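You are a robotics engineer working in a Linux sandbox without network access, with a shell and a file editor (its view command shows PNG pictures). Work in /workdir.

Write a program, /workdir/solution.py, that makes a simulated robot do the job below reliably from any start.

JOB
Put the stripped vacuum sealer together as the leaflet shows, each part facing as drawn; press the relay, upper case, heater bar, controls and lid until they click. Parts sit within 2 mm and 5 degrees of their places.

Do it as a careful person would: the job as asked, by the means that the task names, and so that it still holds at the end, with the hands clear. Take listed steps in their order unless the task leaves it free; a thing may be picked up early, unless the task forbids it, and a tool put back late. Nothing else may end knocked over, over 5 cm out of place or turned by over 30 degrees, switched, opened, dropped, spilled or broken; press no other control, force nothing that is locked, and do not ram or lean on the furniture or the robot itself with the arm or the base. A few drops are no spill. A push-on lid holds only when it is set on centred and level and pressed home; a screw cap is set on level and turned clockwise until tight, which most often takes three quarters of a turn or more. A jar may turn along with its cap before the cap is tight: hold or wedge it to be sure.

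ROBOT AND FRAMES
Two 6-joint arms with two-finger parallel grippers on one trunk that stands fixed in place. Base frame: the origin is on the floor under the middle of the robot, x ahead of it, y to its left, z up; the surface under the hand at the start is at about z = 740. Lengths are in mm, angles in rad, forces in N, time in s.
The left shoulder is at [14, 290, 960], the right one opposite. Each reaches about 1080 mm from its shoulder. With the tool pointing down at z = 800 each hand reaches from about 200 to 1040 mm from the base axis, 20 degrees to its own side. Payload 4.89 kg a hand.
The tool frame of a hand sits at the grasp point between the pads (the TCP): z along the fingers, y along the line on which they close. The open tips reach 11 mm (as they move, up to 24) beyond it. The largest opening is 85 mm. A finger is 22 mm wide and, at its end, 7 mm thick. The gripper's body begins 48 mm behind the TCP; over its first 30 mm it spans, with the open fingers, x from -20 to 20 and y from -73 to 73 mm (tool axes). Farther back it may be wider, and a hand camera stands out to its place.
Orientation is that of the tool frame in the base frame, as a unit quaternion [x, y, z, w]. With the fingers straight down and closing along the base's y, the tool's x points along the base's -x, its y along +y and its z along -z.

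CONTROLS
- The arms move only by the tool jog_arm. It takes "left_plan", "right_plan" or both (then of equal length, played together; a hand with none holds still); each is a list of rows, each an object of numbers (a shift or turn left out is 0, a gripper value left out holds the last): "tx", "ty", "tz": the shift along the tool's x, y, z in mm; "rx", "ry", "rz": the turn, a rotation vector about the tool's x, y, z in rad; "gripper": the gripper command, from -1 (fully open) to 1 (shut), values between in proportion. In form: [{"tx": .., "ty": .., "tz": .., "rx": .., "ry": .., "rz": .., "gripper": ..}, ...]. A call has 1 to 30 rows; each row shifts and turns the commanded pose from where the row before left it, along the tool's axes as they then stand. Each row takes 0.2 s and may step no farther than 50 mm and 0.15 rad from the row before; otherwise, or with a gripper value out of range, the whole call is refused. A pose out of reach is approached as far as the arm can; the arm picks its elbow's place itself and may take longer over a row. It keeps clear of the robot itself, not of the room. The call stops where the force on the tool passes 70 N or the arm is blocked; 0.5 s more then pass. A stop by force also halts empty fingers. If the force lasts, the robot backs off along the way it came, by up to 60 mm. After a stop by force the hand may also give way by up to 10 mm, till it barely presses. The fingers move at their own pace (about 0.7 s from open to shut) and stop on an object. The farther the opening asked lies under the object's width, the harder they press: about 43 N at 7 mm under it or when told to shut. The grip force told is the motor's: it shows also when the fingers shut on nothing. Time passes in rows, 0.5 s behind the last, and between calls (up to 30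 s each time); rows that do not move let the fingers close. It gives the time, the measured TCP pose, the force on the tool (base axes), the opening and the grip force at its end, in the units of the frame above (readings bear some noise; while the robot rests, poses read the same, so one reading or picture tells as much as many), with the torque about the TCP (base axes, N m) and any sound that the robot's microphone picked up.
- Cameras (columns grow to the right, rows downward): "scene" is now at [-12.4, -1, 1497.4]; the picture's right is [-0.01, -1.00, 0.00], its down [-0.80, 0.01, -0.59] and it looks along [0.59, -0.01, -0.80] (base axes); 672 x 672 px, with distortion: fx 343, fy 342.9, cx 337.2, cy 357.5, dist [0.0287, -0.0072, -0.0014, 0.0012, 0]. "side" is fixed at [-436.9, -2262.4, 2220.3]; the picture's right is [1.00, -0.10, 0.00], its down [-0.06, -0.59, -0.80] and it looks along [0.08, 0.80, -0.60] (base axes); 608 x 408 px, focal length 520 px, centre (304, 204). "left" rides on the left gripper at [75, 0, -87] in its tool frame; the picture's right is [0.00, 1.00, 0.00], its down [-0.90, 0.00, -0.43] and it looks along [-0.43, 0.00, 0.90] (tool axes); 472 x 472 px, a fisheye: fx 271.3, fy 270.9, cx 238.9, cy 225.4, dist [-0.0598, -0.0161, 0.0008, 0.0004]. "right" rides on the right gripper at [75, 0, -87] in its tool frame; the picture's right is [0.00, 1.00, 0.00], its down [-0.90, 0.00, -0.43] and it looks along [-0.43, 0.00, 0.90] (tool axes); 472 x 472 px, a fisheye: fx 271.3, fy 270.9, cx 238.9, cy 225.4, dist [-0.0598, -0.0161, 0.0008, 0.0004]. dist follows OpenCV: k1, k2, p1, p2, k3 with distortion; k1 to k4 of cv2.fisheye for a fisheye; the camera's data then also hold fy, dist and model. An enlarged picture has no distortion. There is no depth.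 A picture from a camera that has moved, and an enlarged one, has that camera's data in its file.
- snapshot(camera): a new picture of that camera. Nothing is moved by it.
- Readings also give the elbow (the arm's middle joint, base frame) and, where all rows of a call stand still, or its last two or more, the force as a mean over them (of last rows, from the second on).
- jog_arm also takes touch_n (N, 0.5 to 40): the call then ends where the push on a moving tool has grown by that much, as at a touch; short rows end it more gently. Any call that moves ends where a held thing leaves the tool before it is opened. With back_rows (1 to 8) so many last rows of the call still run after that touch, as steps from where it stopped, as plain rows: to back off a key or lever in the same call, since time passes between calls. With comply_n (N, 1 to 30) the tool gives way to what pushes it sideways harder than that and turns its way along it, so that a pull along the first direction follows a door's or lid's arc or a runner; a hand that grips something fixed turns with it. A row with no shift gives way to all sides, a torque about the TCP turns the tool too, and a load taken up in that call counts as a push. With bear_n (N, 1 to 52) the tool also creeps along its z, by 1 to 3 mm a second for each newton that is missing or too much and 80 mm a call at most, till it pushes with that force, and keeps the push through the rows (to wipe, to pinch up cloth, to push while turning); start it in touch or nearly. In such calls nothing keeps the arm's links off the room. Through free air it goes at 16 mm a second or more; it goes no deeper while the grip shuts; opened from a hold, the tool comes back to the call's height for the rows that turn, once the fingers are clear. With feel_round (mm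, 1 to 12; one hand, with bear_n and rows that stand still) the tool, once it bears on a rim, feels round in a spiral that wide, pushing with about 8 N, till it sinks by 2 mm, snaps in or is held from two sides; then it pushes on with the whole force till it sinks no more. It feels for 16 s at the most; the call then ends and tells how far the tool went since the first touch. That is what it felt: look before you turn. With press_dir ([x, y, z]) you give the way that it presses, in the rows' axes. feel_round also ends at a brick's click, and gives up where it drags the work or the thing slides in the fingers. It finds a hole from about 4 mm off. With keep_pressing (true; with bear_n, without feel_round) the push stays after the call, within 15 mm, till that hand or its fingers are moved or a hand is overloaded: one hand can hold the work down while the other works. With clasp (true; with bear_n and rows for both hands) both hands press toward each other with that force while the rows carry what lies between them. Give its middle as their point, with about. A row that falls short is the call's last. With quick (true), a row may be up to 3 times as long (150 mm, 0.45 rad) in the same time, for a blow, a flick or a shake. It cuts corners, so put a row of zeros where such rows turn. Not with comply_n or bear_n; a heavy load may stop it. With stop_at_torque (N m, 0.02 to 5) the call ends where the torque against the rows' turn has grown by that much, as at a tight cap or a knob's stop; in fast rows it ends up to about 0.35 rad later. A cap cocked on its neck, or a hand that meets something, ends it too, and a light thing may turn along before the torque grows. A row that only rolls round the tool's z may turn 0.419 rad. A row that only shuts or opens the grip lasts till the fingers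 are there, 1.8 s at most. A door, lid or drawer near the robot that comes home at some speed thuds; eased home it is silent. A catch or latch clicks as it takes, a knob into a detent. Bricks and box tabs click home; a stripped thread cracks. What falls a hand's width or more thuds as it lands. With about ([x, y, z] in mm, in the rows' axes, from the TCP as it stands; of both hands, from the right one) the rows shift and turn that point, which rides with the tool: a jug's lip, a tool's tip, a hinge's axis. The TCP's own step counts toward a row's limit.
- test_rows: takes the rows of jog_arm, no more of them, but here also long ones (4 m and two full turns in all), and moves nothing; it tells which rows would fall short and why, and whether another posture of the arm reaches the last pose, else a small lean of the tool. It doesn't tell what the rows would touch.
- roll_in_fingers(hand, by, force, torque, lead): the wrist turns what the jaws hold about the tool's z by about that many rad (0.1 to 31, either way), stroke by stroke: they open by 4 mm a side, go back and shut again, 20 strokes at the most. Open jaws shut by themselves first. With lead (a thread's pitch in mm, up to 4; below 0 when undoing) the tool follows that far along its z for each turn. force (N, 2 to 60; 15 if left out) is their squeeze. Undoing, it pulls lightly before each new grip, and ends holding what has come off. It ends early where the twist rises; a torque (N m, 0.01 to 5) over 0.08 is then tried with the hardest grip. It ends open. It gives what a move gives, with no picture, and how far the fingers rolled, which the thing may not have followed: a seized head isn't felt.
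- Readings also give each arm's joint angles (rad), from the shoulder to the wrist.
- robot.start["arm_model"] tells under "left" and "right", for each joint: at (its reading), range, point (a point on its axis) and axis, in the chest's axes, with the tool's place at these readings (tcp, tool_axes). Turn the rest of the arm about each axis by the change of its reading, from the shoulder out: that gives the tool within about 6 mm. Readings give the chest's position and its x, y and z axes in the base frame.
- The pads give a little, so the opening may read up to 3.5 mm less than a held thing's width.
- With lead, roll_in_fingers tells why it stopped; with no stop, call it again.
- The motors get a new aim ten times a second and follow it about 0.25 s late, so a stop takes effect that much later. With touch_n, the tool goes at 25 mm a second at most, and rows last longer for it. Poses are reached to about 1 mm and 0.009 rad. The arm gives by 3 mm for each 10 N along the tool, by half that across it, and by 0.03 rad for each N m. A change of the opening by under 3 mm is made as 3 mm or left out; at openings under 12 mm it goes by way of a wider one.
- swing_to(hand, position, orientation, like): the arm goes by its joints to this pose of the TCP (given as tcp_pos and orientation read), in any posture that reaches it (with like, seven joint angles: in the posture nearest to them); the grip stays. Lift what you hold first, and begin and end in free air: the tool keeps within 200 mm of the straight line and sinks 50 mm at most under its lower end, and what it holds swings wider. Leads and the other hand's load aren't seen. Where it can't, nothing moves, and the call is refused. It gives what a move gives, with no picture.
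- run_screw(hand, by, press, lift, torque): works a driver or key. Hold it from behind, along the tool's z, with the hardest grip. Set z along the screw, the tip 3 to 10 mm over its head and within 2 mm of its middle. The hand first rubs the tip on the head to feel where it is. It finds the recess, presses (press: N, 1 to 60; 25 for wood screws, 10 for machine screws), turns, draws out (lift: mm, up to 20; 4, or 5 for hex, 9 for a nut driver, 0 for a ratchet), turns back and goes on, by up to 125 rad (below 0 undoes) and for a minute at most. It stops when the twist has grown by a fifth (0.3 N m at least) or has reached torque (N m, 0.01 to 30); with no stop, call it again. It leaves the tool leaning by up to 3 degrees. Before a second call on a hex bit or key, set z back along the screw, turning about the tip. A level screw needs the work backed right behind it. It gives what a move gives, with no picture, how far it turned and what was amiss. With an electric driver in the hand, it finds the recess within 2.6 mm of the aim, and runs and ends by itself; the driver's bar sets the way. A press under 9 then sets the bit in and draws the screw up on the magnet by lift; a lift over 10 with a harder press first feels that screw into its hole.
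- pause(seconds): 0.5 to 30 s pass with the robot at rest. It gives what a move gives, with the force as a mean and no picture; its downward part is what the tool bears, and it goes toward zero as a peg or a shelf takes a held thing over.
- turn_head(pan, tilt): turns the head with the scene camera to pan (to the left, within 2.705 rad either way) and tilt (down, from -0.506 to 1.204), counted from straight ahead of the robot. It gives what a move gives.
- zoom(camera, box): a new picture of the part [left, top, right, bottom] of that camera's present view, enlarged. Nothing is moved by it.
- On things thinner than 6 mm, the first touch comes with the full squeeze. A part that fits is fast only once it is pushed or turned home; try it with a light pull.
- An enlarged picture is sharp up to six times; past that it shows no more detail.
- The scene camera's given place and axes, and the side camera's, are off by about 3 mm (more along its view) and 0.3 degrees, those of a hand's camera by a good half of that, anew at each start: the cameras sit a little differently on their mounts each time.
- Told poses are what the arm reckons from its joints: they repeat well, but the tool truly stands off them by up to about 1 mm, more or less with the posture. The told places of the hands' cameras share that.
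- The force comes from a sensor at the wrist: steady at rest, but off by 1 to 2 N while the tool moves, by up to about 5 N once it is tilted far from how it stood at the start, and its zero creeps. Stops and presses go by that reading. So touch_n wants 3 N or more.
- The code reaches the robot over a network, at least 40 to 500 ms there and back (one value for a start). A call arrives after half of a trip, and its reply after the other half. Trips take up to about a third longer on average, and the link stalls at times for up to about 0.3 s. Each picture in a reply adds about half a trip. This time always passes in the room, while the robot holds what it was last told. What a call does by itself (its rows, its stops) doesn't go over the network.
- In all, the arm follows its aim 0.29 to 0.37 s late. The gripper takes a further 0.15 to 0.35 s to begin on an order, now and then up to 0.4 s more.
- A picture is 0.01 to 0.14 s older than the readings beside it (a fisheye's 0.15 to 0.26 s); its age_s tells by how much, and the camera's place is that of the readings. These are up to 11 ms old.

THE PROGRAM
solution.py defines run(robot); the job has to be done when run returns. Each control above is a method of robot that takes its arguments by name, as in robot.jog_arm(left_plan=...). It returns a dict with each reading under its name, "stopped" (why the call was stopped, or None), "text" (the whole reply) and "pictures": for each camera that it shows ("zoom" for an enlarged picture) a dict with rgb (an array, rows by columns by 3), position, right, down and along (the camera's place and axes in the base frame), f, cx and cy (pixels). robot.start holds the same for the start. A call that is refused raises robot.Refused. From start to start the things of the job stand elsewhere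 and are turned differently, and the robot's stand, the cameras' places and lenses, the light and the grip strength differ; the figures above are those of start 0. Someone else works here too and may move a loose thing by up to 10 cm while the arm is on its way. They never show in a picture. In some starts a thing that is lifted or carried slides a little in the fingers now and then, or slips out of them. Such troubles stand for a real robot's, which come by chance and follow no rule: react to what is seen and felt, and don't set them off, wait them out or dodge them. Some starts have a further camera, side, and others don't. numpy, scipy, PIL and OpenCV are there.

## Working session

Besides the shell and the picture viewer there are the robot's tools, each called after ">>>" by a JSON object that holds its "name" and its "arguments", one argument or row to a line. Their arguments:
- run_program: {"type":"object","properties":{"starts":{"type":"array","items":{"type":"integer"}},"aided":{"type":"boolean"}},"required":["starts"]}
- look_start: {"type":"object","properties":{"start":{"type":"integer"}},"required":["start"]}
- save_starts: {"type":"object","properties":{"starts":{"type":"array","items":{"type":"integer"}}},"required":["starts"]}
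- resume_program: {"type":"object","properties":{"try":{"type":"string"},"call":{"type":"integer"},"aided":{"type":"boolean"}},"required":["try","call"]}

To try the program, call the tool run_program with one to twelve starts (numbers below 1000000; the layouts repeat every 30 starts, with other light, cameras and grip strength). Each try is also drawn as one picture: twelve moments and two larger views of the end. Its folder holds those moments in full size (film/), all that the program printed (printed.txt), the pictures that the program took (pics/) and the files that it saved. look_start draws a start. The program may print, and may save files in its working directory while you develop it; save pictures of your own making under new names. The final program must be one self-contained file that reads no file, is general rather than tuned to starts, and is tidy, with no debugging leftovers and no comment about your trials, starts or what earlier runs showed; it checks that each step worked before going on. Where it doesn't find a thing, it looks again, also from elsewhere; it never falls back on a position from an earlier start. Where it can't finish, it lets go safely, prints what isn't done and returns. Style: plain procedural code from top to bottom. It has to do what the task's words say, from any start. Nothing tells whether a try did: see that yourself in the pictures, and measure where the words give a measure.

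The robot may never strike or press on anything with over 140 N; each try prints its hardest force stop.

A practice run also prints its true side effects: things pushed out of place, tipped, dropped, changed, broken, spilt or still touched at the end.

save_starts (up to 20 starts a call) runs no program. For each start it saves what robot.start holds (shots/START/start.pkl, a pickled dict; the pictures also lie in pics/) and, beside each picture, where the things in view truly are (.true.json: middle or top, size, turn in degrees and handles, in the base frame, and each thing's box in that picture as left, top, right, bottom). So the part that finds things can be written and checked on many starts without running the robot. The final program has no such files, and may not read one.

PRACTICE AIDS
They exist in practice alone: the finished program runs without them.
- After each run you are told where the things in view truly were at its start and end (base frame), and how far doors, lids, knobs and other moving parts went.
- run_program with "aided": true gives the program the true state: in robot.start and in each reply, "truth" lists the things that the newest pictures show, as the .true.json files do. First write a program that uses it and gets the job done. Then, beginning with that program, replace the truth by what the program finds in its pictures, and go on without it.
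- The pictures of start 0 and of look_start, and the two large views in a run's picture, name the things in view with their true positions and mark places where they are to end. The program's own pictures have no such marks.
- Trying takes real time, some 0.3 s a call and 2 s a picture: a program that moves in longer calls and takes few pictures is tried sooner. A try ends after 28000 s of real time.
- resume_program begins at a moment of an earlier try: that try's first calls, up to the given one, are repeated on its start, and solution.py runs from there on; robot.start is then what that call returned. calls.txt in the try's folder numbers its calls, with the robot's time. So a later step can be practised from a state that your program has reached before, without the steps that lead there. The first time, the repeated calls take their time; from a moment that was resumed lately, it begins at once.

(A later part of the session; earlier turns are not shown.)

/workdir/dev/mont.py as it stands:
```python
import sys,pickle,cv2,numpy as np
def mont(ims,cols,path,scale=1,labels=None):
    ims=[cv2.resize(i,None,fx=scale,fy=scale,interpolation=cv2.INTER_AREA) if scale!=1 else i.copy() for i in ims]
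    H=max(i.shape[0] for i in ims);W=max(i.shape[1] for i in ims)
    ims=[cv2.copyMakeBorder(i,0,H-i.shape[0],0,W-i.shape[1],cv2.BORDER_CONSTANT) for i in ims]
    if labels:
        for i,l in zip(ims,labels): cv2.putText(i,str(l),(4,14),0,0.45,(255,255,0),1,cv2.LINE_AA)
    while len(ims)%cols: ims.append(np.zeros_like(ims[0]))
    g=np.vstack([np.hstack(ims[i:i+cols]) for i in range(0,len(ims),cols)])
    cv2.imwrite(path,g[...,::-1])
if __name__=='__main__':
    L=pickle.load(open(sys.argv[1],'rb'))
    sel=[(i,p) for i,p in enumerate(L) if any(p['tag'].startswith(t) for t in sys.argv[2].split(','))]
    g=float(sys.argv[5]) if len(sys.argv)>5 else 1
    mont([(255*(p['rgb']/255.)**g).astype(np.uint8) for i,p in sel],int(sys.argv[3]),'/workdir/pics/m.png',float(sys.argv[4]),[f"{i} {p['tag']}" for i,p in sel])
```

```bash
cd /workdir && sed -n 84,132p src/f_pick.py; cat src/e_table.py
```

```text
    return grasps


def unease(job, hand, tool):
    """What speaks against a tool pose: strain, reaching across, and earlier mishaps near it."""
    mishaps = [(np.linalg.norm((frame - tool)[:2, 3]), np.trace(frame[:3, :3].T @ tool[:3, :3]) > 2.9)
               for other, frame in job['shunned'] if other == hand]
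    return (max(strain(job, hand, tool), strain(job, hand, raised(tool, 70)))
            + sum(6 * (apart < 120) + 30 * (apart < 40 and parallel) for apart, parallel in mishaps)
            + 0.02 * max(100 - SIDE[hand] * tool[1, 3], 0) + abs(wrist(hand, tool)['roll']))


def homes(job, seat):
    """The poses in which a part is at home on its seat."""
    return [job['case']['pose'] @ pose(seat['place']) @ twin for twin in twins(MODELS[seat['kind']])[::-1]]


def plans(job, thing, frame, seat, hands, fetching=False):
    """The ways to take up a part that lies at the given pose, the best first."""
    level = levelled(MODELS[thing['kind']], frame)
    purpose, grasps = ('seat', seating_grasps) if upright(level) else ('turn', turning_grasps)
    if fetching:
        purpose, grasps = 'fetch', fetching_grasps
    found = []
    for tool, span, drawback in grasps(thing['kind'], level):
        hold = inverse(level) @ tool
        tool = frame @ hold
        crowded, opening = min((crowding(job, carry(tool, hand_points(span + room)), thing) + cost, span + room)
                               for room, cost in ((14, 0), (7, 3)))
        swept = grid((-10, -opening / 2), (10, opening / 2), 2.5, tip(span) - 4)
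        crowded += crowding(job, carry(tool, swept), thing)
        for hand in hands:
            cost = crowded + drawback + unease(job, hand, tool) + job['detour'] * fetching
            if purpose == 'seat' and job['case']['pose'] is not None:
                cost += min(unease(job, hand, home @ hold) for home in homes(job, seat))
            found.append(dict(cost=cost, hand=hand, hold=hold, span=span, opening=opening, purpose=purpose))
    return sorted(found, key=lambda plan: plan['cost'])


def best_plan(job, thing, seat, hands):
    found = [] if perched(job, thing) else plans(job, thing, thing['pose'], seat, hands)[:1]
    if not found or found[0]['cost'] > job['detour']:
        found += plans(job, thing, thing['pose'], seat, hands, True)[:1]
    if not found:
        lose(job, thing, 'lies so that it cannot be gripped')
    return min(found, key=lambda plan: plan['cost'])


# ---------------------------------------------------------------- taking parts up and putting them down


# ---------------------------------------------------------------- what lies on the table
# A thing is a dict with its kind and its pose, which is None while it is lost.

NEAR, FAR, CELL = np.array([220, -700]), np.array([1080, 760]), 4
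PARKS = {'high': (470, 330, 1220), 'aside': (420, 660, 1030)}
QUARTER = np.pi / 2
FAINTEST = 0.08
USUAL_TURN = {'relay': (QUARTER, 0, 0), 'catch': (0, QUARTER, 0)}


def sides(model):
    """The ways in which a part may come to rest after a fall; the broad ones land as they were carried."""
    if is_broad(model):
        return [resting(model)]
    turns = {(0, 0): True, (1, 0): True, (-1, 0): model['symmetry'] == 1,
             (2, 0): model['kind'] not in SAME_FROM_ABOVE + ('valve', 'pump'),
             (0, 1): model['size'][0] < 50 and model['symmetry'] < 4}
    return [resting(model, (x * QUARTER, y * QUARTER, 0)) for (x, y), distinct in turns.items() if distinct]


def model_of(job, thing):
    return job['built'] if thing is job['case'] else MODELS[thing['kind']]


def middle_of(job, thing):
    return carry(thing['pose'], model_of(job, thing)['middle'])


def placed_things(job, but=None):
    return [thing for thing in [job['case'], *job['loose']] if thing is not but and thing['pose'] is not None]


def known_shapes(job, but):
    return [(model_of(job, thing), thing['pose']) for thing in placed_things(job, but)]


def gaps(model, frame, points):
    """How far points lie outside a model's bounding box."""
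    return (np.abs(carry(inverse(frame), points) - model['middle']) - model['size'] / 2).max(-1)


def true_gaps(model, frame, points):
    """The same, but for near points how far they lie outside the model itself."""
    result = gaps(model, frame, points)
    near = carry(inverse(frame), points[result < 7])
    beyond = near @ model['planes'][:, :3].T - model['planes'][:, 3]
    result[result < 7] = np.maximum.reduceat(beyond, model['starts'], 1).min(1)
    return result


def clutter_under(job, points):
    return look_up(job['clutter'], (points[..., :2] + job['slant'] - NEAR) / CELL)


def crowding(job, points, but=None):
    """How much points run into or come near other things; 0 where they are well clear."""
    clutter = clutter_under(job, points)
    cost = 0.25 * np.clip(TABLE + clutter + 5 - points[:, 2], 0, 40)[clutter > 0].sum()
    cost += 20 * np.maximum(TABLE + 0.5 - points[:, 2], 0).sum()
    for thing in placed_things(job, but):
        gap = true_gaps(model_of(job, thing), thing['pose'], points)
        cost += 0.025 * (np.clip(7 - gap, 0, 7) ** 2).sum() + 30 * np.clip(2.5 - gap.min(), 0, 4)
    return cost


def strain(job, hand, frame):
    """How near a tool pose brings the arm to its limits, to the robot itself or to the table; 0 where it is at ease."""
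    arm, points = wrist(hand, frame), wrist_points(hand, frame)
    low = (TABLE + 30 + clutter_under(job, points) - points[:, 2]).max()
    near_trunk = 250 - np.linalg.norm(arm['joints'][:, :2], axis=1).min()
    near_other_arm = 210 - np.linalg.norm(frame[:2, 3] - (168, -334 * SIDE[hand]))
    return (5 * max(arm['stretch'] - 795, 174 - arm['stretch'], near_trunk, near_other_arm, 0) + 4 * max(low, 0)
            + 2000 * max(abs(arm['roll']) - 2.8, 0))


def overlaps(job, thing, frame):
    """Whether a part at a pose would reach over or touch another thing."""
    model = MODELS[thing['kind']]
    points = carry(frame, box_points(model['middle'], model['size'], 10)) * (1, 1, 0) + (TABLE + 4) * UP
    return any(gaps(model_of(job, other), other['pose'], points).min() < 0 for other in placed_things(job, thing))


def perched(job, thing):
    """Whether a part may lie on another thing, so that its height and lean are unsure."""
    return thing['strayed'] and overlaps(job, thing, thing['pose'])


def stray_sightings(job, view, sheet, thing, places, step, others=()):
    """Search for a part that may lie on any of its sides, also leaning on other things or on top of them."""
    model, eye = MODELS[thing['kind']], view['frame'][:3, 3]
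    places = likely_places(sheet, model, places)
    rays, reach = unit(places - eye), np.linalg.norm(places - eye, axis=1)
    near = np.zeros(len(places), bool)
    for other, frame in known_shapes(job, thing):
        for first in range(0, len(places) * is_long(other), 1000):
            some = slice(first, first + 1000)
            hits = strike(other, carry(inverse(frame), eye)[None], rays[some] @ frame[:3, :3])
            reach[some] = np.minimum(reach[some], hits.min(1))
            near[some] |= gaps(other, frame, eye + reach[some, None] * rays[some]) < model['size'].max() / 3
    lean = 0.17 if is_long(model) else 0.35
    leans = [(0, 0, 0), (0, -lean, 0), (0, lean, 0)] + [(-0.2, 0, 0), (0.2, 0, 0)] * is_broad(model)
    leaning = [resting(model, spin_of(spin(by) @ rest[:3, :3])) for rest in sides(model) for by in leans]
    aloft = sightings(view, sheet, model, leaning, (eye + reach[:, None] * rays)[near], step, others, 20, 1)
    found = sightings(view, sheet, model, sides(model), places, step, others, 16) + [
        (rating, frame) for rating, frame in aloft if overlaps(job, thing, levelled(model, frame))]
    return sorted(found, key=lambda entry: -entry[0])


def skyline(job, points):
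    """The height of whatever stands under or just beside each point."""
    heights = TABLE + clutter_under(job, points)
    for thing in placed_things(job):
        corners = box_corners(model_of(job, thing), thing['pose'])
        level = np.column_stack([points[:, :2], np.full(len(points), corners[:, 2].mean())])
        over = gaps(model_of(job, thing), thing['pose'], level) < 15
        heights[over] = np.maximum(heights[over], corners[:, 2].max())
    return heights


def holding(job, hand):
    return job['load'] is not None and job['load']['hand'] == hand


def bulk(job, hand, opening):
    """Points round the hand and what it holds, in the tool frame."""
    if not holding(job, hand):
        return hand_points(opening)
    model = job['load']['model']
    return np.vstack([hand_points(job['load']['span'] + 14),
                      carry(job['load']['held'], box_points(model['middle'], model['size'], 12))])


def travel(job, hand, frames, **options):
    """A move through what should be free air."""
    for path in (frames, frames[-1:]):
        stopped = move(job, hand, path, **options)
        if stopped:
            break
        if np.linalg.norm(here(job, hand)[:3, 3] - frames[-1][:3, 3]) < 3:
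            return
    job['shunned'].append((hand, frames[-1]))
    raise Hitch(f'the {hand} hand ' + ('was stopped on its way' if stopped else 'did not reach its aim'))


def safe_height(job, hand, frame):
    """How high the TCP has to be at a pose for the hand, its load and the wrist to pass over everything."""
    swept = np.vstack([carry(frame, bulk(job, hand, 70)), wrist_points(hand, frame)])
    return frame[2, 3] + (skyline(job, swept) - swept[:, 2]).max() + (12 if holding(job, hand) else 25)


def flight(job, hand, end, then=()):
    """Poses that lead over everything to above an end pose: straight, or else by a place where the arm turns easily."""
    start, roomy = aimed(job, hand), np.array([540, 220 * SIDE[hand], end[2, 3]])
    drawn_in = pose(30 * unit((roomy - start[:3, 3]) * (1, 1, 0))) @ start
    for stops in ([start, end], [drawn_in, pose(roomy, start[:3, :3]), pose(roomy, end[:3, :3]), end]):
        level = max(safe_height(job, hand, frame) for a, b in zip(stops, stops[1:])
                    for frame in [a, *between(hand, a, b, 25, 0.25)])
        path = [raised(frame, max(level - frame[2, 3], 0)) for frame in stops]
        if in_reach(job, hand, [*path, *then]):
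            return path
    job['shunned'].append((hand, end))
    raise Hitch(f'the {hand} hand cannot get there')


def park(job, hand, place):
    if job['parked'].get(hand) != place:
        x, y, z = PARKS[place]
        end = tool_pose((x, SIDE[hand] * y, z), 0)
        *path, over = flight(job, hand, tool_pose((*end[:2, 3], TABLE + 200), 0))
        part_way = pose((*(0.6 * path[-1][:2, 3] + 0.4 * end[:2, 3]), max(path[-1][2, 3], over[2, 3])), path[-1][:3, :3])
        travel(job, hand, [*path, part_way, end], opening=None if holding(job, hand) else 70, settle=True)
        job['parked'][hand] = place


def take_turn(job, hand):
    """Get the other hand out of this one's way."""
    for other in SIDE:
        if other != hand:
            park(job, other, 'aside')
    job['parked'][hand] = None


def hover(job, hand, tool, opening=70, slow=0):
    """Go over everything to a pose. The last part, where something may be in the way, is felt."""
    take_turn(job, hand)
    points = carry(tool, bulk(job, hand, opening))
    slow = max((TABLE + np.maximum(clutter_under(job, points), 40) + 8 - points[:, 2]).max(), slow)
    above = pose(slow * unit(UP - tool[2, 1] * tool[:3, 1])) @ tool
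    travel(job, hand, [*flight(job, hand, above, [tool]), above], opening=opening, settle=True)
    if slow > 0:
        travel(job, hand, [tool], pace=4, settle=True, touch_n=8)


def head_view(job):
    """The whole table as the head's camera sees it."""
    lens = job['lens']['scene']
    pixels = lens_pixels(lens, camera_frame(lens), [(x, y, TABLE) for x in (NEAR[0], FAR[0]) for y in (NEAR[1], FAR[1])])
    low, high = np.maximum(pixels.min(0), 0), np.minimum(pixels.max(0), lens['rgb'].shape[1::-1])
    side = max((high - low) / (4, 2)) + 4
    columns, rows = (np.linspace(low[k] + side / 2, high[k] - side / 2, n) for k, n in enumerate((4, 2)))
    picture = mosaic([enlarge(job, 'scene', np.array([x, y]), side) for y in rows for x in columns])
    return make_view(picture, pose((*-job['slant'], 0)) @ camera_frame(picture))


def foreign(job, sheet):
    """The pixels of the head's view that show neither bare table nor a known part."""
    strange = (sheet['maps'][CHANNELS['lit wood'], 1:-1, 1:-1] < 0.25).astype(np.uint8)
    for thing in placed_things(job):
        corners = box_corners(model_of(job, thing), thing['pose'], 5)
        cv2.fillConvexPoly(strange, cv2.convexHull(project(sheet, corners).astype(np.int32)), 0)
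    strange = cv2.morphologyEx(strange, cv2.MORPH_OPEN, np.ones((3, 3), np.uint8))
    return cv2.dilate(cv2.morphologyEx(strange, cv2.MORPH_CLOSE, np.ones((5, 5), np.uint8)), None)


def map_backdrop(job, sheet, model):
    """Note what in the head's view is not a lost part: foreign things that were there at first, or are too big for it."""
    side = int(1.5 * np.sort(model['size'])[1] / pixel_size(sheet, np.r_[(NEAR + FAR) / 2, TABLE])) + 9
    big = cv2.morphologyEx(foreign(job, sheet), cv2.MORPH_OPEN, np.ones((side, side), np.uint8))
    job['backdrop'] = dict(mask=job['foreign'] | big, **{key: sheet[key] for key in ('frame', 'f', 'centre')})


def map_clutter(job, sheet):
    """Bound the height of the foreign things. Only leaflets, which lean back, are tall."""
    strange = foreign(job, sheet)
    job.setdefault('foreign', strange)
    cells = grid(NEAR, FAR, CELL, TABLE).reshape(-1, (FAR[0] - NEAR[0]) // CELL + 1, 3) - (*job['slant'], 0)
    layers = np.cumprod([look_up(strange, project(sheet, cells + (0, 0, z))) for z in range(0, 270, 10)], 0)
    count = np.cumsum(layers[0], 1)
    depth = CELL * (count - np.maximum.accumulate(np.where(layers[0], 0, count), 1))
    heights = np.minimum(10 * layers.sum(0), np.maximum(1.7 * depth, 140)).astype(np.float32)
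    job['clutter'] = cv2.dilate(heights, cv2.getStructuringElement(cv2.MORPH_ELLIPSE, (5, 5)))


def assign(job, finds):
    """Give each thing the best of its finds (rating, thing, pose) that no other thing has taken."""
    for rating, thing, frame in sorted(finds, key=lambda find: -find[0]):
        model = model_of(job, thing)
        middle = carry(frame, model['middle'])
        taken = any(min(gaps(model_of(job, other), other['pose'], middle), gaps(model, frame, middle_of(job, other))) < 3
                    for other in placed_things(job))
        if thing['pose'] is None and rating > 0.2 and not taken:
            thing.update(pose=frame, first=thing['first'] or [np.r_[middle[:2], TABLE]])


def trust(job, thing, frame):
    """How much a find of a lost part counts: less on the backdrop, where it was sought in vain, and far from its last place."""
    model = MODELS[thing['kind']]
    middle = carry(frame, model['middle'])
    doubts = sum(gaps(model, frame, spot) < 5 for spot in job['refuted'])
    doubts += 1.5 * look_up(job['backdrop']['mask'], project(job['backdrop'], middle))
    return 0.5 ** doubts / (1 + (0 if thing['last'] is None else np.linalg.norm(middle - thing['last']) / 500))


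def believe(job, thing, found):
    """Take the best find of a lost part; the longer the search has gone on, the fainter it may be."""
    rating, frame = max(((rating * trust(job, thing, frame), frame) for rating, frame in found),
                        key=lambda entry: entry[0], default=(0, None))
    good = rating > max(0.3 * 0.8 ** job['searches'], FAINTEST)
    thing['pose'] = levelled(MODELS[thing['kind']], frame) if good else None


def survey(job, place='high', stray=None):
    """With the arms parked, see whether the known things still lie where they did, and search for the others."""
    for hand in SIDE:
        park(job, hand, place)
    view = head_view(job)
    sheet = chart(view, job['cast'].setdefault('scene', colour_cast(view['rgb'])), 2)
    places = grid(NEAR, FAR - 30, 4, TABLE)
    finds, known = [], job['case']['pose']
    for thing in [job['case'], *job['loose']]:
        if thing is stray or (job['load'] and thing is job['load']['thing']):
            continue
        model, found = model_of(job, thing), []
        step = 4 if model['size'][:2].min() < 100 else 8
        if thing['pose'] is not None:
            middle = middle_of(job, thing)
            rest = pose((-middle[0], -middle[1], -TABLE)) @ thing['pose']
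            found = sightings(view, sheet, model, [rest], grid(middle - 12, middle + 12, step, TABLE), step, most=4)
        if not found or found[0][0] < 0.3:
            rest = resting(model, USUAL_TURN.get(thing['kind'], (0, 0, 0)))
            likely = likely_places(sheet, model, places[(places[:, :2] % step < 4).all(1)])
            found += sightings(view, sheet, model, [rest], likely, step, most=10)
        finds += [(rating, thing, frame) for rating, frame in found]
        thing['pose'] = None
    assign(job, finds)
    seen = job['case']['pose']
    if known is not None and (stray if seen is None else alike(job['built'], known, seen, 8)):
        job['case']['pose'] = known
    else:
        job['case_sighted'] = False
    if stray:
        map_backdrop(job, sheet, MODELS[stray['kind']])
        foreground = unexplained(sheet, known_shapes(job, stray))
        foreground['maps'] *= np.pad(1 - 0.5 * job['backdrop']['mask'], 1)
        believe(job, stray, stray_sightings(job, view, foreground, stray, places, 4))
    map_clutter(job, sheet)
```

```bash
cd /workdir && cat src/g_seat.py; cat dev/hook.py
```

```text
# ---------------------------------------------------------------- fitting parts
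# A seat: the part, where its foot is at home in the lower case's frame, how far it goes in, and whether it clicks.

SEATS = [dict(kind=kind, place=place, depth=depth, clicks=clicks) for kind, place, depth, clicks in [
    ('valve', (90, 40, 6), 6, False), ('pump', (0, 40, 6), 6, False), ('transformer', (-94, 40, 6), 6, False),
    ('pipe', (60, 40, 33), 8, False),
    ('filter', (100, -25, 6), 6, False), ('relay', (48, -25, 6), 6, True), ('board', (-52, -25, 11), 8, False),
    ('upper case', (0, 0, 20), 8, True),
    ('tray', (0, -21, 34), 8, False), ('heater', (0, -55, 34), 8, True),
    ('gasket', (0, -21, 38), 10, False),
    ('knob', (-97, 42, 62), 10, True), ('catch', (-129, -30, 34), 8, True), ('catch', (129, -30, 34), 8, True),
    ('blue key', (102, 42, 57), 5, True), ('orange key', (67, 42, 57), 5, True), ('green key', (32, 42, 57), 5, True),
    ('display', (-30, 42, 56.5), 5.5, True),
    ('lid', (0, -30.4, 35.6), 6.4, True),
]]
BLUNT = ('tray', 'gasket')
COVERS = ('upper case', 'lid')
TOPS = {'pump': [(30, 0, 35)], 'upper case': [(0, -2, DECK)], 'tray': [(-82, 0, 14), (82, 0, 14)],
        'gasket': [(-90, 0, 12), (90, 0, 12)]}
PRESS = 34
LOOKOUTS = [(x, y) for x in (740, 460) for y in (-250, 250)]


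def build(job):
    """The shape of the sealer as far as it is put together."""
    pieces = SHAPES['lower case']
    for seat in sorted(job['done'], key=SEATS.index):
        if seat['kind'] == 'upper case':
            pieces = [block(0, 0, 280, 132, 0, 20, 'dark')]
        pieces = pieces + [moved(piece, seat['place']) for piece in SHAPES[seat['kind']]]
    job['built'] = dict(shape(pieces), symmetry=1)


def sight_case(job):
    """Look at the case from near by, which also shows how far off the head's camera is. Gives the hand and its view."""
    case = job['case']
    seen = middle_of(job, case)
    hand = overlook(job, seen, heading(case['pose'][:3, 1]))
    view = locate(job, hand, case, 28)
    off = (seen - middle_of(job, case))[:2]
    if not job['case_sighted'] and np.linalg.norm(job['slant'] + off) < 28:
        job['slant'] = job['slant'] + off
        for thing in placed_things(job, case):
            thing['pose'] = pose((*-off, 0)) @ thing['pose']
    job['case_sighted'] = True
    return hand, view


def new_thing(kind):
    return dict(kind=kind, pose=None, first=[], last=None, strayed=False, fell=False)


def all_in_place(job):
    """See whether the parts that lie loose in their seats are still there; those that are not count as lost."""
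    hand, view = sight_case(job)
    others, gone = [fingers(job, hand), (job['built'], job['case']['pose'])], []
    usual = refit_case(job, [view], others[:1], 1)
    for seat in job['done']:
        model, home = MODELS[seat['kind']], homes(job, seat)[-1]
        if (not seat['clicks'] and len(edges_in(view, model, home, others)[0]) > 20
                and fit([view], model, home, (0.5, 0.5, 0.5, 0.005, 0.005, 0.005), (0.6, 0.4), others)[1] < 0.5 * usual):
            gone.append(seat)
            job['loose'].append(dict(new_thing(seat['kind']), last=home[:3, 3], fell=True))
    job.update(done=[seat for seat in job['done'] if seat not in gone], disturbed=False)
    build(job)
    return not gone


def refit_case(job, views, others, reach):
    """Draw the case's pose onto the views; gives the share of its edges that they bear out."""
    frame, merit = refine(views, job['built'], job['case']['pose'], (reach, reach, 0, 0, 0, reach ** 2 / 600), others)
    job['case']['pose'] = flat(*frame[:2, 3], TABLE, heading(frame[:3, 0]))
    return merit


def refit_load(job, views):
    """See whether the held part has slid in the fingers; the freer a slide is, the better it has to fit."""
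    load = job['load']
    tool, pitch = here(job, load['hand']), 5 / load['model']['size'].max()
    fits = [refine(views, load['model'], gripped(job), (x, 0.3, z, 0.002, turn, 0.003), [fingers(job, load['hand'])],
                   tool[:3, :3]) for x, z, turn in ((0.3, 0.3, 0.002), (0.3, 8, pitch), (6, 8, pitch))]
    best = np.argmax(np.array([merit for _, merit in fits]) - (0, 0.12, 0.22))
    if best:
        load['held'] = inverse(tool) @ fits[best][0]


def seated_tool(job, seat):
    """The tool pose that puts the held part at home, turned the way that suits the arm."""
    load, now = job['load'], aimed(job, job['load']['hand'])
    return min((home @ inverse(load['held']) for home in homes(job, seat)), key=lambda tool: unease(
        job, load['hand'], tool) + 1.5 * np.linalg.norm(spin_of(tool @ inverse(now))))


def still_to_go(job, seat):
    """How far the held part is above its seat."""
    return gripped(job)[2, 3] - TABLE - seat['place'][2]


def line_up(job, seat):
    """Look at the part and its seat together, and bring the one straight over the other."""
    load = job['load']
    hand, model = load['hand'], load['model']
    views = study(job, hand, model, raised(gripped(job), -seat['depth'] / 2), 14)
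    refit_load(job, views)
    if seat['kind'] != 'upper case':
        refit_case(job, views, [fingers(job, hand), (model, gripped(job))], 1.8)
    trim(job, hand, raised(seated_tool(job, seat), still_to_go(job, seat)), load['held'][:3, 3])


def bring_over(job, seat):
    """Carry the held part over the case, make sure that the case is there, and lower the part to just above its seat."""
    load = job['load']
    hand, model = load['hand'], load['model']
    aside = -110 * job['case']['pose'][:3, 1] * (seat['kind'] == 'upper case')
    tool = seated_tool(job, seat)
    travel(job, hand, flight(job, hand, pose(aside) @ tool, [tool]), settle=True)
    view = look(job, hand, carry(job['case']['pose'], [seat['place']]), 110)
    if refit_case(job, [view], [fingers(job, hand), (model, gripped(job))], 4) < 0.35:
        lose(job, job['case'], 'is not where it was seen')
    tool = seated_tool(job, seat)
    if aside.any():
        travel(job, hand, [raised(tool, still_to_go(job, seat))])
    travel(job, hand, [raised(tool, seat['depth'] + 5)], pace=3, settle=True, touch_n=6)


def sink(job, seat, force):
    shift(job, job['load']['hand'], -UP * (still_to_go(job, seat) + 6 + force / 2), pace=1, touch_n=force)
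    return still_to_go(job, seat)


def tuck_in(job, seat):
    """For a long part without lead-in: dip one end into the recess, feel for its sides, slide to its end and lower the rest."""
    load = job['load']
    tool, foot, dip = seated_tool(job, seat), load['held'][:3, 3], 0.05
    rise = dip * load['model']['size'][0] / 2
    steps = [(-3, 0, 7 + rise, dip), (-3, 0, 1 + rise, dip), (-3, 1.6, 1 + rise, dip), (-3, -1.6, 1 + rise, dip),
             (-3, 0, 1 + rise, dip), (2.6, 0, 1 + rise, dip), (2.6, 0, rise / 2, dip / 2), (2.2, 0, 0.5, 0)]
    frames = [tool @ nudge(np.eye(4), foot, np.array([x, y, -up, 0, -pitch, 0])) for x, y, up, pitch in steps]
    move(job, load['hand'], frames, pace=0.6, touch_n=15)


def insert(job, seat):
    """Lower the held part into its seat, press it home and let go."""
    hand, clicks = job['load']['hand'], job['clicks']
    bring_over(job, seat)
    for attempt in range(4):
        line_up(job, seat)
        if seat['kind'] in BLUNT:
            tuck_in(job, seat)
        left = sink(job, seat, 10)
        if left > seat['depth'] - 2 and attempt:
            jog(job, hand, [{}] * 3, bear_n=12, feel_round=3)
            left = still_to_go(job, seat)
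        if left < seat['depth'] - 1 and job['clicks'] == clicks and (seat['clicks'] or left > 0.8):
            left = sink(job, seat, PRESS if seat['clicks'] else 20)
        if left < (seat['depth'] - 2 if attempt else 2.9) or job['clicks'] > clicks:
            release(job, 3.5 if seat['kind'] == 'lid' else 8)
            shift(job, hand, 25 * UP)
            return
        travel(job, hand, [raised(aimed(job, hand), seat['depth'] + 5 - left)], pace=4, settle=True)
    raise Hitch(f'the {seat["kind"]} did not go into its seat')


def press(job, hand, seat, top):
    """Push on a point of a part in its seat with the shut fingertips; gives how far it stands proud."""
    point = carry(job['case']['pose'], np.add(seat['place'], top))
    tool = grasp_pose(point, yaw_and_tilt(aimed(job, hand))[0], 0, 0)
    grip(job, hand, 0)
    travel(job, hand, [raised(tool, 20), raised(tool, 11)], settle=True)
    move(job, hand, [raised(tool, -20 if seat['clicks'] else -8)], pace=1, touch_n=40 if seat['clicks'] else 8)
    proud = here(job, hand)[2, 3] - tool[2, 3]
    move(job, hand, [raised(tool, 20)])
    return proud


def prove(job, hand, thing, seat, clicks):
    """Make sure that a part is home: by its click, or by feeling its height if it makes none."""
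    if job['clicks'] > clicks:
        return
    model = MODELS[seat['kind']]
    heights = [press(job, hand, seat, top) for top in TOPS.get(seat['kind'], [(0, 0, model['size'][2])])]
    level = max(np.abs(heights)) < 2
    if job['clicks'] > clicks or (level and not seat['clicks']):
        return
    thing['fell'] = True
    if min(heights) < -4:
        lose(job, thing, 'is not in its seat')
    home = min(homes(job, seat), key=lambda frame: np.linalg.norm(spin_of(frame @ inverse(thing['pose']))))
    thing['pose'] = raised(home, max(np.mean(heights), 0))
    thing.update(strayed=True, known=True)
    raise Hitch(f'the {thing["kind"]} is not home')


def search_again(job, thing):
    """Search for a lost part: by turns with the head's camera, and with a hand's where the head's may not see it."""
    corners = box_corners(job['built'], job['case']['pose'])
    spots = [thing['last'], (corners[:, 0].max(), corners[:, 1].mean()), corners.mean(0), *LOOKOUTS]
    while thing['pose'] is None and job['case']['pose'] is not None and job['searches'] < 2 * len(spots):
        number, by_hand = divmod(job['searches'], 2)
        job['searches'] += 1
        if not by_hand:
            survey(job, 'aside' if number % 2 else 'high', thing)
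        elif spots[number] is not None:
            spot = np.r_[spots[number][:2], TABLE]
            hand = overlook(job, spot + 50 * UP, QUARTER)
            thing['pose'] = pose(spot) @ resting(MODELS[thing['kind']])
            believe(job, thing, glance(job, hand, thing, 150, True)[-1])


def recover(job, thing, seat):
    """After a hitch: get clear, find again what is lost, and put down what is held."""
    for hand in SIDE:
        if not job['parked'].get(hand):
            shift(job, hand, UP * max(TABLE + 150 - here(job, hand)[2, 3], 0))
    if job['load'] and width(job, job['load']['hand']) < job['load']['width'] - 1.5:
        thing.update(last=gripped(job)[:3, 3], fell=True)
        job.update(load=None, shunned=[], refuted=[])
    for place in ('high', 'aside', 'high'):
        if job['case']['pose'] is None:
            survey(job, place)
    if job['case']['pose'] is None:
        return
    if job['load']:
        put_down(job, seat)
    elif thing['pose'] is None:
        thing['strayed'] = True
        search_again(job, thing)


def fit_part(job, seat):
    """Fetch, stand up and fit one part, starting afresh after each hitch; tells whether the job can go on."""
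    thing = max((thing for thing in job['loose'] if thing['kind'] == seat['kind']),
                key=lambda thing: thing['pose'] is not None)
    job.update(shunned=[], refuted=[], searches=0, grips=0, detour=40)
    hitched = False
    for _ in range(24):
        try:
            if hitched or thing['pose'] is None or job['case']['pose'] is None:
                hitched = False
                recover(job, thing, seat)
            if thing['pose'] is None or job['case']['pose'] is None:
                return False
            if not job['case_sighted']:
                sight_case(job)
            if seat['kind'] in COVERS and job['disturbed'] and not perched(job, thing) and not all_in_place(job):
                return True
            plan = take(job, thing, seat)
            if plan['purpose'] != 'seat':
                put_down(job, seat, plan['purpose'] == 'turn')
                job['detour'] += 30 * (plan['purpose'] == 'fetch')
                continue
            clicks = job['clicks']
            insert(job, seat)
            prove(job, plan['hand'], thing, seat, clicks)
            job['loose'] = [other for other in job['loose'] if other is not thing]
            job['done'].append(seat)
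            build(job)
            return True
        except (Hitch, job['robot'].Refused) as hitch:
            print(f'{hitch}; trying again')
            job['disturbed'] = hitched = True
    return False


def begin(job):
    """Get the arms out of the way, check the cameras and find the parts."""
    build(job)
    job['robot'].turn_head(pan=0, tilt=0.9)
    for hand in SIDE:
        park(job, hand, 'high')
        calibrate(job, hand)
    job['lens']['scene'] = job['robot'].snapshot(camera='scene')['pictures']['scene']
    survey(job)


def finish(job):
    """Put down what is still held and take the hands clear."""
    for _ in range(4):
        try:
            if job['load']:
                put_down(job, to_do(job)[0])
            for hand in SIDE:
                park(job, hand, 'aside')
            return
        except (Hitch, job['robot'].Refused) as hitch:
            print(f'{hitch}; trying again')


def to_do(job):
    return [seat for seat in SEATS if seat not in job['done']]


def run(robot):
    job = dict(robot=robot, read=dict(robot.start), mount={}, cast={}, lens={}, parked={}, clicks=0, load=None,
               slant=np.zeros(2), clutter=np.zeros((1, 1)), done=[], refuted=[], shunned=[], disturbed=False,
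               case=new_thing('lower case'), case_sighted=False, loose=[new_thing(seat['kind']) for seat in SEATS])
    job['aim'] = {hand: here(job, hand)[:3, :3] for hand in SIDE}
    try:
        begin(job)
        for _ in range(len(SEATS) + 6):
            if not to_do(job) or not fit_part(job, to_do(job)[0]):
                break
    except (Hitch, robot.Refused) as hitch:
        print(hitch)
    finish(job)
    missing = ', '.join(seat['kind'] for seat in to_do(job))
    print(f'Not fitted: {missing}' if missing else 'The sealer is put together.')


# ======== dev instrumentation
import warnings as _w; _w.simplefilter('ignore')
import pickle as _pk, time as _tm, traceback as _tb, sys as _sys
np.set_printoptions(precision=2, suppress=True, linewidth=250)
_L = open('log.txt', 'w', buffering=1); _V = []; _J = {}; _T0 = _tm.time()
def _log(*a): print(*a, file=_L)
def _p(F):
    if F is None: return None
    return '[%.1f %.1f %.1f | %.1f %.1f %.1f]' % (*F[:3, 3], *np.degrees(Rotation.from_matrix(F[:3, :3]).as_euler('xyz')))
def _wrap(name, after=None, before=None):
    f = globals()[name]
    def g(*a, **k):
        if before: before(*a, **k)
        r = f(*a, **k)
        if after: after(r, *a, **k)
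        return r
    globals()[name] = g
_N = [0]
class _Rob:
    def __init__(s, r): s._r = r; s.start = r.start; s.Refused = r.Refused
    def __getattr__(s, n):
        def g(*a, **k):
            _N[0] += 1
            r = getattr(s._r, n)(*a, **k)
            if r.get('truth'): _J['truth'] = r['truth']
            return r
        return g
def _ajog(r, job, hand, rows, **o):
    R = job['read']; F = here(job, hand); y, t = yaw_and_tilt(F)
    txt = [l for l in R['text'].split('\n') if not l.startswith(('left_', 'right_', 't:', 'chest', 'head', 'truth')) and l.strip() and 'joints allow' not in l]
    txt = ['TOUCH' + l[14:18] if 'changed by as much' in l else l for l in txt]
    _log('   #%d t%.0f %s n%d %s -> %s y%.1f t%.1f F%s w%.1f/%.0f %s' % (_N[0], R['t'], hand[0], len(rows), o or '', F[:3, 3].round(1), np.degrees(y), np.degrees(t), R[hand + '_contact_force'], R[hand + '_width'], R[hand + '_gripper_force'], ' | '.join(txt)[:600]))
_wrap('jog', _ajog)
def _who():
    f = _sys._getframe(3)
    return f.f_back.f_code.co_name if f.f_code.co_name in ('study', 'glance') else f.f_code.co_name
def _aview(v, *a, **k):
    v['id'] = len(_V); v['fits'] = []
    _V.append(dict(id=v['id'], tag=_who() + ':' + _J.get('kind', ''), jpg=cv2.imencode('.png' if v['rgb'].shape[0] < 500 else '.jpg', v['rgb'])[1], frame=v['frame'], f=v['f'], centre=v['centre'], fits=v['fits'], truth=_J.get('truth'), call=_N[0], done=len(_J['job']['done'])))
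    if len(a) > 1 and a[1] in SIDE: _V[-1].update(tool=here(a[0], a[1]), width=width(a[0], a[1]), hand=a[1])
_wrap('look', _aview); _wrap('head_view', _aview)
def _afit(r, views, model, frame, *a):
    nm = ([k for k, m in MODELS.items() if m is model] + ['built' if 'symmetry' in model else 'gasket' if model['size'][0] > 199 else 'hand'])[0]
    f = _sys._getframe(2)
    while f.f_code.co_name in ('<genexpr>', 'g'): f = f.f_back
    who = f.f_code.co_name
    for v in views: v['fits'].append((nm, frame, r[0], r[1], who))
    _log('     best v%d %s %s m%.2f d%s' % (views[0]['id'], who, nm, r[1], _p(pose(carry(r[0], model['middle']) - carry(frame, model['middle']), (r[0] @ inverse(frame))[:3, :3]))))
_wrap('refine', _afit)
def _asight(r, view, sheet, model, *a, **k):
    if _sys._getframe(2).f_code.co_name not in ('survey', 'stray_sightings'): _log('     sightings v%d' % view['id'], ['%.2f' % x for x, _ in r])
_wrap('sightings', _asight)
_wrap('stray_sightings', lambda r, job, view, sheet, thing, *a: _log('     sightings v%d' % view['id'], ['%.2f' % x for x, _ in r[:6]], r and _p(r[0][1]), [(t['centre'], t['yaw'], t['tilt']) for t in _J.get('truth', []) if thing['kind'] in t['name']]))
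def _asurvey(r, job, *a):
    _log(' survey', a[:1], '; '.join('%s %s' % (t['kind'], None if t['pose'] is None else '%s' % middle_of(job, t)[:2].round()) for t in [job['case'], *job['loose']]))
    _V[-1].update(things=[(t['kind'], t['pose']) for t in placed_things(job)], clutter=job['clutter'])
_wrap('survey', _asurvey)
_wrap('build', None, lambda job: _J.update(job=job))
_wrap('calibrate', lambda r, job, hand: _log(' calibrate', hand, r, _p(job['mount'][hand]), job['cast'][hand]))
_wrap('locate', lambda r, job, hand, thing, *a: _log('  located', thing['kind'], _p(thing['pose']), middle_of(job, thing)))
_wrap('best_plan', lambda r, *a: _log('  plan', *{k: (round(float(v), 1) if isinstance(v, float) else v) for k, v in r.items() if k != 'hold'}.values()))
_wrap('take', lambda r, job, *a: _log('  held', _p(job['load']['held']), 'vs plan', _p(job['load']['held'] @ r['hold'])))
_wrap('put_down', lambda r, job, seat, *a: _log('  put down'))
_wrap('still_to_go', lambda r, job, seat: _sys._getframe(2).f_code.co_name in ('insert', 'sink') and _J.get('stg') != _N[0] and (_J.update(stg=_N[0]) or _log('      to go %.1f' % r, 'off', (inverse(job['case']['pose']) @ gripped(job))[:2, 3] - seat['place'][:2])))
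_wrap('triangulate', lambda r, job, hand, thing, first, sheet, frames: (_V[-1].update(expected=frames[0], found=[(0, r)], first=first['id'], case=job['case']['pose']), _log('  triangulated', _p(r), carry(r, MODELS[thing['kind']]['middle']))))
_wrap('all_in_place', lambda r, job: _log('  HITCH? all in place', r))
_wrap('push', lambda r, job, thing, *a: _log('  pushed', _p(thing['pose'])))
_wrap('believe', lambda r, job, thing, *a: _log('  believe', _p(thing['pose'])))
_wrap('borne', lambda r, *a: _log('     borne %.1f' % r))
_wrap('press', lambda r, *a: _log('  proud %.1f' % r))
_wrap('corner_cuts', lambda r, *a: r > 0 and _J.get('cut') != round(r, 2) and (_J.update(cut=round(r, 2)) or _log('     cuts %.2f' % r)))
def _bpart(job, seat):
    _J['kind'] = seat['kind']; _log('== %s (call %d, %.0f s real)' % (seat['kind'], _N[0], _tm.time() - _T0))
    _J.setdefault('states', {})[_N[0]] = _pk.dumps({k: v for k, v in job.items() if k not in ('robot', 'read', 'built')})
_wrap('fit_part', None, _bpart)
_hinit = Hitch.__init__
Hitch.__init__ = lambda s, m: (_log(' HITCH', m), _hinit(s, m))[1]
_run = run
def run(robot):
    try:
        _run(_Rob(robot))
    except Exception:
        _log(_tb.format_exc()); print(_tb.format_exc()[-400:])
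    _log('end %.0f s real, %d calls, %d views' % (_tm.time() - _T0, _N[0], len(_V)))
    _pk.dump(dict(views=_V, states=_J.get('states')), open('log.pkl', 'wb'))
```

```bash
cd /workdir && grep -n -A28 '^== upper case' runs/035_start13/log.txt | cut -c1-220 | head -60; echo; grep -n -A45 '^== pump' runs/035_start12/log.txt | cut -c1-330 | grep -v 'best v' | head -60
```

```text
275:== upper case (call 213, 402 s real)
276-  plan 46.9 right 51 65 fetch
277- HITCH the right hand cannot get there
278-   #216 t400 r n2  -> [660.6  69.4 890.4] y8.5 t-0.2 F[-0.4, -0.8, -0.9] w0.0/28 
279-   #218 t407 r n21  -> [ 416.6 -659.1 1030.2] y-0.3 t0.1 F[0.2, -0.6, 0.3] w70.5/0 
280-   #219 t408 r n3  -> [ 419.4 -659.9 1030.1] y-0.3 t0.1 F[-0.4, 0.0, 0.8] w70.5/0 
281-   #221 t413 l n19  -> [612.1  36.6 934. ] y-80.9 t0.1 F[-0.1, -0.4, -0.2] w70.5/0 
282-     sightings v51 ['0.39', '0.32', '0.22', '0.22', '0.13', '0.13']
283-     best v52 locate built m0.62 d[-0.3 -0.1 -0.0 | 0.0 -0.0 -0.0]
284-     best v52 locate built m0.62 d[0.3 -1.5 -0.0 | 0.0 -0.0 1.0]
285-     best v52 locate built m0.52 d[-4.1 0.7 0.0 | 0.0 0.0 2.6]
286-  located lower case [612.4 36.6 740.0 | -0.0 0.0 -170.6] [612.45  36.56 765.  ]
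287-     best v52 refit_case built m0.64 d[-0.1 -0.0 -0.0 | 0.0 -0.0 0.0]
288-  HITCH? all in place True
289-  plan 47.4 left 51 65 fetch
290- HITCH the left hand cannot get there
291-   #227 t428 l n1  -> [612.2  36.6 934. ] y-80.8 t0.0 F[0.0, -0.2, -0.1] w70.5/0 
292-   #229 t431 l n5  -> [611.8  36.6 934.8] y-80.8 t0.0 F[-0.1, -0.4, -0.7] w70.5/0 
293-     sightings v54 ['0.39', '0.30', '0.22', '0.19', '0.14', '0.13']
294-     best v55 locate built m0.62 d[-0.2 -0.1 -0.0 | 0.0 0.0 -0.1]
295-     best v55 locate built m0.62 d[0.2 -1.8 -0.0 | 0.0 0.0 1.0]
296-     best v55 locate built m0.43 d[-0.2 -2.5 -0.0 | 0.0 -0.0 -2.0]
297-  located lower case [611.9 36.3 740.0 | -0.0 -0.0 -170.5] [611.91  36.29 765.  ]
298-     best v55 refit_case built m0.62 d[-0.0 -0.0 -0.0 | 0.0 0.0 0.0]
299-  HITCH? all in place True
300-  plan 59.4 right 51 65 fetch
301-   #234 t449 l n20  -> [ 420.4  659.8 1032.3] y-0.1 t0.3 F[0.2, -0.8, -0.8] w70.5/0 
302- HITCH the right hand cannot get there
303-   #237 t451 r n1  -> [ 420.1 -659.3 1030.2] y-0.3 t0.1 F[-0.3, 0.2, 0.3] w70.5/0 

47:== pump (call 51, 251 s real)
48-  plan 572.2 right 27.6 34.6 fetch
49-   #53 t118 r n14  -> [ 747.6 -264.1  847.7] y21.4 t0.0 F[-0.1, -1.0, 0.1] w70.7/0 
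50-     sightings v13 ['0.46', '0.41', '0.31']
54-  located pump [679.1 -295.6 740.0 | -0.0 -0.0 172.0] [ 679.1  -295.56  757.5 ]
55-  plan 670.0 right 27.6 34.6 fetch
56-   #57 t123 r n9  -> [ 665.4 -293.   873.4] y-7.9 t0.0 F[-0.7, -1.0, 1.1] w34.7/0 
57-   #58 t128 r n26 {'touch_n': 8} -> [ 665.6 -293.6  824.1] y-7.9 t-0.0 F[-0.5, -0.4, 2.7] w34.7/1 TOUCH 16 
58- HITCH the right hand was stopped on its way
59-   #59 t129 r n2  -> [ 664.6 -293.7  889.9] y-7.9 t-0.1 F[-0.4, -0.2, 0.3] w34.7/0 
60-  plan 742.0 right 27.6 34.6 fetch
61-   #61 t133 r n10  -> [ 748.6 -265.6  846.7] y22.3 t0.4 F[-0.3, -1.4, 0.4] w70.7/0 
62-     sightings v15 ['0.47', '0.46', '0.22']
65-  located pump [679.0 -295.7 740.0 | -0.0 -0.0 172.0] [ 678.98 -295.66  757.5 ]
66-  plan 742.0 right 27.6 34.6 fetch
67-   #65 t138 r n10  -> [ 664.5 -294.2  873.3] y-7.9 t-0.1 F[0.0, -0.1, 0.4] w34.7/0 
68-   #66 t143 r n26 {'touch_n': 8} -> [ 665.6 -294.1  824.3] y-7.9 t-0.3 F[-0.5, -0.3, 1.2] w34.7/0 TOUCH 16 
69- HITCH the right hand was stopped on its way
70-   #67 t144 r n2  -> [ 664.7 -294.   890.2] y-7.9 t-0.2 F[-0.7, -0.6, -1.4] w34.7/0 
71-  plan 814.0 right 27.6 34.6 fetch
72-   #69 t148 r n10  -> [ 747.8 -264.8  846.5] y22.3 t-0.1 F[-0.6, -1.5, 0.2] w70.7/0 
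73-     sightings v17 ['0.49', '0.43', '0.29']
77-  located pump [678.7 -295.2 740.0 | -0.0 0.0 171.9] [ 678.68 -295.17  757.5 ]
78-  plan 770.7 right 27.6 34.6 fetch
79-   #73 t158 r n24  -> [ 734.1 -303.3  824.2] y-97.9 t-0.2 F[-0.8, -0.4, 0.5] w0.0/22 
80-   #74 t162 r n16 {'touch_n': 8} -> [ 734.6 -303.2  769.6] y-97.9 t-0.2 F[-0.8, -0.8, 0.0] w0.0/22 
81-   #76 t172 r n39 {'touch_n': 6} -> [ 657.3 -292.6  770.2] y-97.9 t-0.2 F[0.8, -0.2, 0.3] w0.0/23 
82-   #77 t174 r n2  -> [ 660.2 -292.3  814.5] y-97.9 t-0.2 F[0.5, -0.9, 0.1] w0.0/23 
83-  pushed [606.8 -285.5 741.2 | -0.0 0.0 171.9]
84- HITCH the pump needed more room
85-   #78 t175 r n2  -> [ 660.4 -292.5  890.2] y-97.9 t-0.2 F[-0.1, -0.9, -0.4] w0.0/23 
86-  plan 52.3 left 27.6 41.6 fetch
87-   #80 t181 r n21  -> [ 420.6 -661.  1030.3] y-0.1 t0.2 F[0.1, -0.1, 0.2] w70.7/0 
88-   #82 t188 l n26  -> [ 653.3 -225.3  849.7] y51.6 t0.4 F[0.5, -0.7, 0.1] w70.4/0 
89-     sightings v19 ['0.45', '0.36', '0.29', '0.24', '0.24', '0.23'] [604.0 -287.7 740.0 | 0.0 0.0 171.1] []
```

View /workdir/runs/035_start13/film.png

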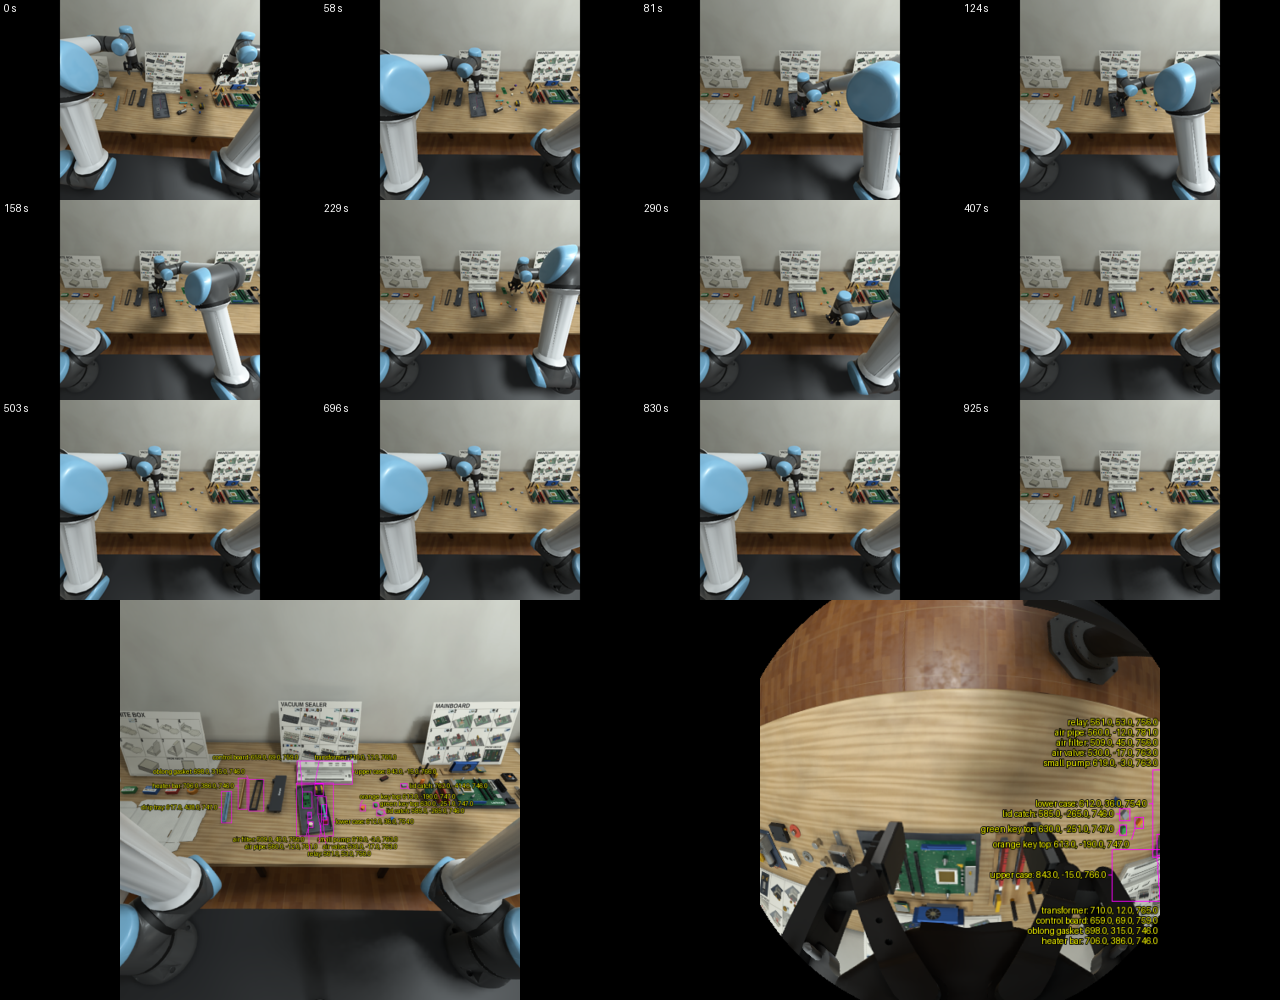

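```bash
cd /workdir && cat dev/lib.py | head -60; cat dev/p1.py | head -40; sed -n 1,12p runs/035_start13/calls.txt | cut -c1-200; grep -n '^21[4-9] \|^22[0-9] ' runs/035_start13/calls.txt | cut -c1-400
```

```text
import sys,pickle,json,time,glob,os
os.environ['OMP_NUM_THREADS']=os.environ['OPENBLAS_NUM_THREADS']='1'
sys.path.insert(0,'/workdir/dev')
for _f in sorted(glob.glob('/workdir/src/*.py')): exec(compile(open(_f).read(),_f,'exec'))
from mont import mont
np.set_printoptions(precision=2,suppress=True,linewidth=200)
NM={'lower case':'lower case','upper case':'upper case','transformer':'transformer','small pump':'pump','air valve':'valve','air filter':'filter','air pipe':'pipe','control board':'board','drip tray':'tray','oblong gasket':'gasket','relay':'relay','heater bar':'heater','lid catch':'catch','green key top':'green key','orange key top':'orange key'}
def true_pose(t):
    m=MODELS[NM[t['name']]];R=spin((0,0,np.radians(t['yaw'])))
    if t['tilt']>45: R=R@(spin((np.pi/2,0,0)) if t['name']=='relay' else spin((0,np.pi/2,0)))
    return pose((*t['centre'][:2],740))@resting(m,spin_of(R))
def draw(view,items,others=(),gam=0.7,s=1,im=None):
    if im is None:
        im=(255*(view['rgb']/255.)**gam).astype('u1')
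        if s!=1: im=cv2.resize(im,None,fx=s,fy=s,interpolation=cv2.INTER_CUBIC)
    for model,frame in items:
        seen,pts,px,n=edges_in(view,model,frame,others)
        if len(px):
            o,m=match(view,px,n,1.5)
            for p,k in zip(px,m):
                cv2.circle(im,tuple(int(round(x)) for x in ((p+.5)*s-.5)*16),14,(0,255,0) if k>.4 else (255,0,0),-1,cv2.LINE_AA,4)
    return im
from v import *
def job_at(run,call):
    S=load(run)['states'];j=pickle.loads(S[call]);j['done']=SEATS[:len(j['done'])];build(j);j['shunned']=[];return j
if __name__=='__main__':
  for run,hand,P,yaw,tilt in (('014_start0','right',(736,-427,812),51,-33),('014_start1','right',(687,-319,764),19.6,53.3),('014_start2','right',(478,-354,823),14.5,44.8),('014_start3','right',(478,-354,823),14.5,44.8)):
    j=job_at(run,18);Tl=tool_pose(P,np.radians(yaw),np.radians(tilt))
    print(run,'crowd %.0f strain %.0f'%(crowding(j,carry(Tl,hand_points(38))),strain(j,hand,Tl)))
    o=[]
    for seat,th in zip(SEATS,list(j['loose'])):
        p=best_plan(j,th,seat,SIDE);o.append('%s %s%s%.0f'%(th['kind'],p['hand'][0],p['purpose'][0],p['cost']))
        j['loose']=j['loose'][1:]
    print('  ',', '.join(o))
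1 1.2 s turn_head
2 1.5 s test_rows
3 5.1 s jog_arm
4 5.3 s snapshot
5 5.6 s zoom
6 6.0 s zoom
7 6.4 s test_rows
8 10.0 s jog_arm
9 10.2 s snapshot
10 10.5 s zoom
11 10.8 s zoom
12 11.2 s snapshot
214:214 398.9 s test_rows
215:215 399.2 s test_rows
216:216 400.4 s jog_arm
217:217 400.8 s test_rows
218:218 406.6 s jog_arm
219:219 408.1 s jog_arm
220:220 408.4 s test_rows
221:221 413.1 s jog_arm
222:222 413.3 s zoom
223:223 418.4 s zoom
224:224 418.7 s zoom
225:225 427.0 s test_rows
226:226 427.3 s test_rows
227:227 428.4 s jog_arm
228:228 428.8 s test_rows
229:229 430.7 s jog_arm
```

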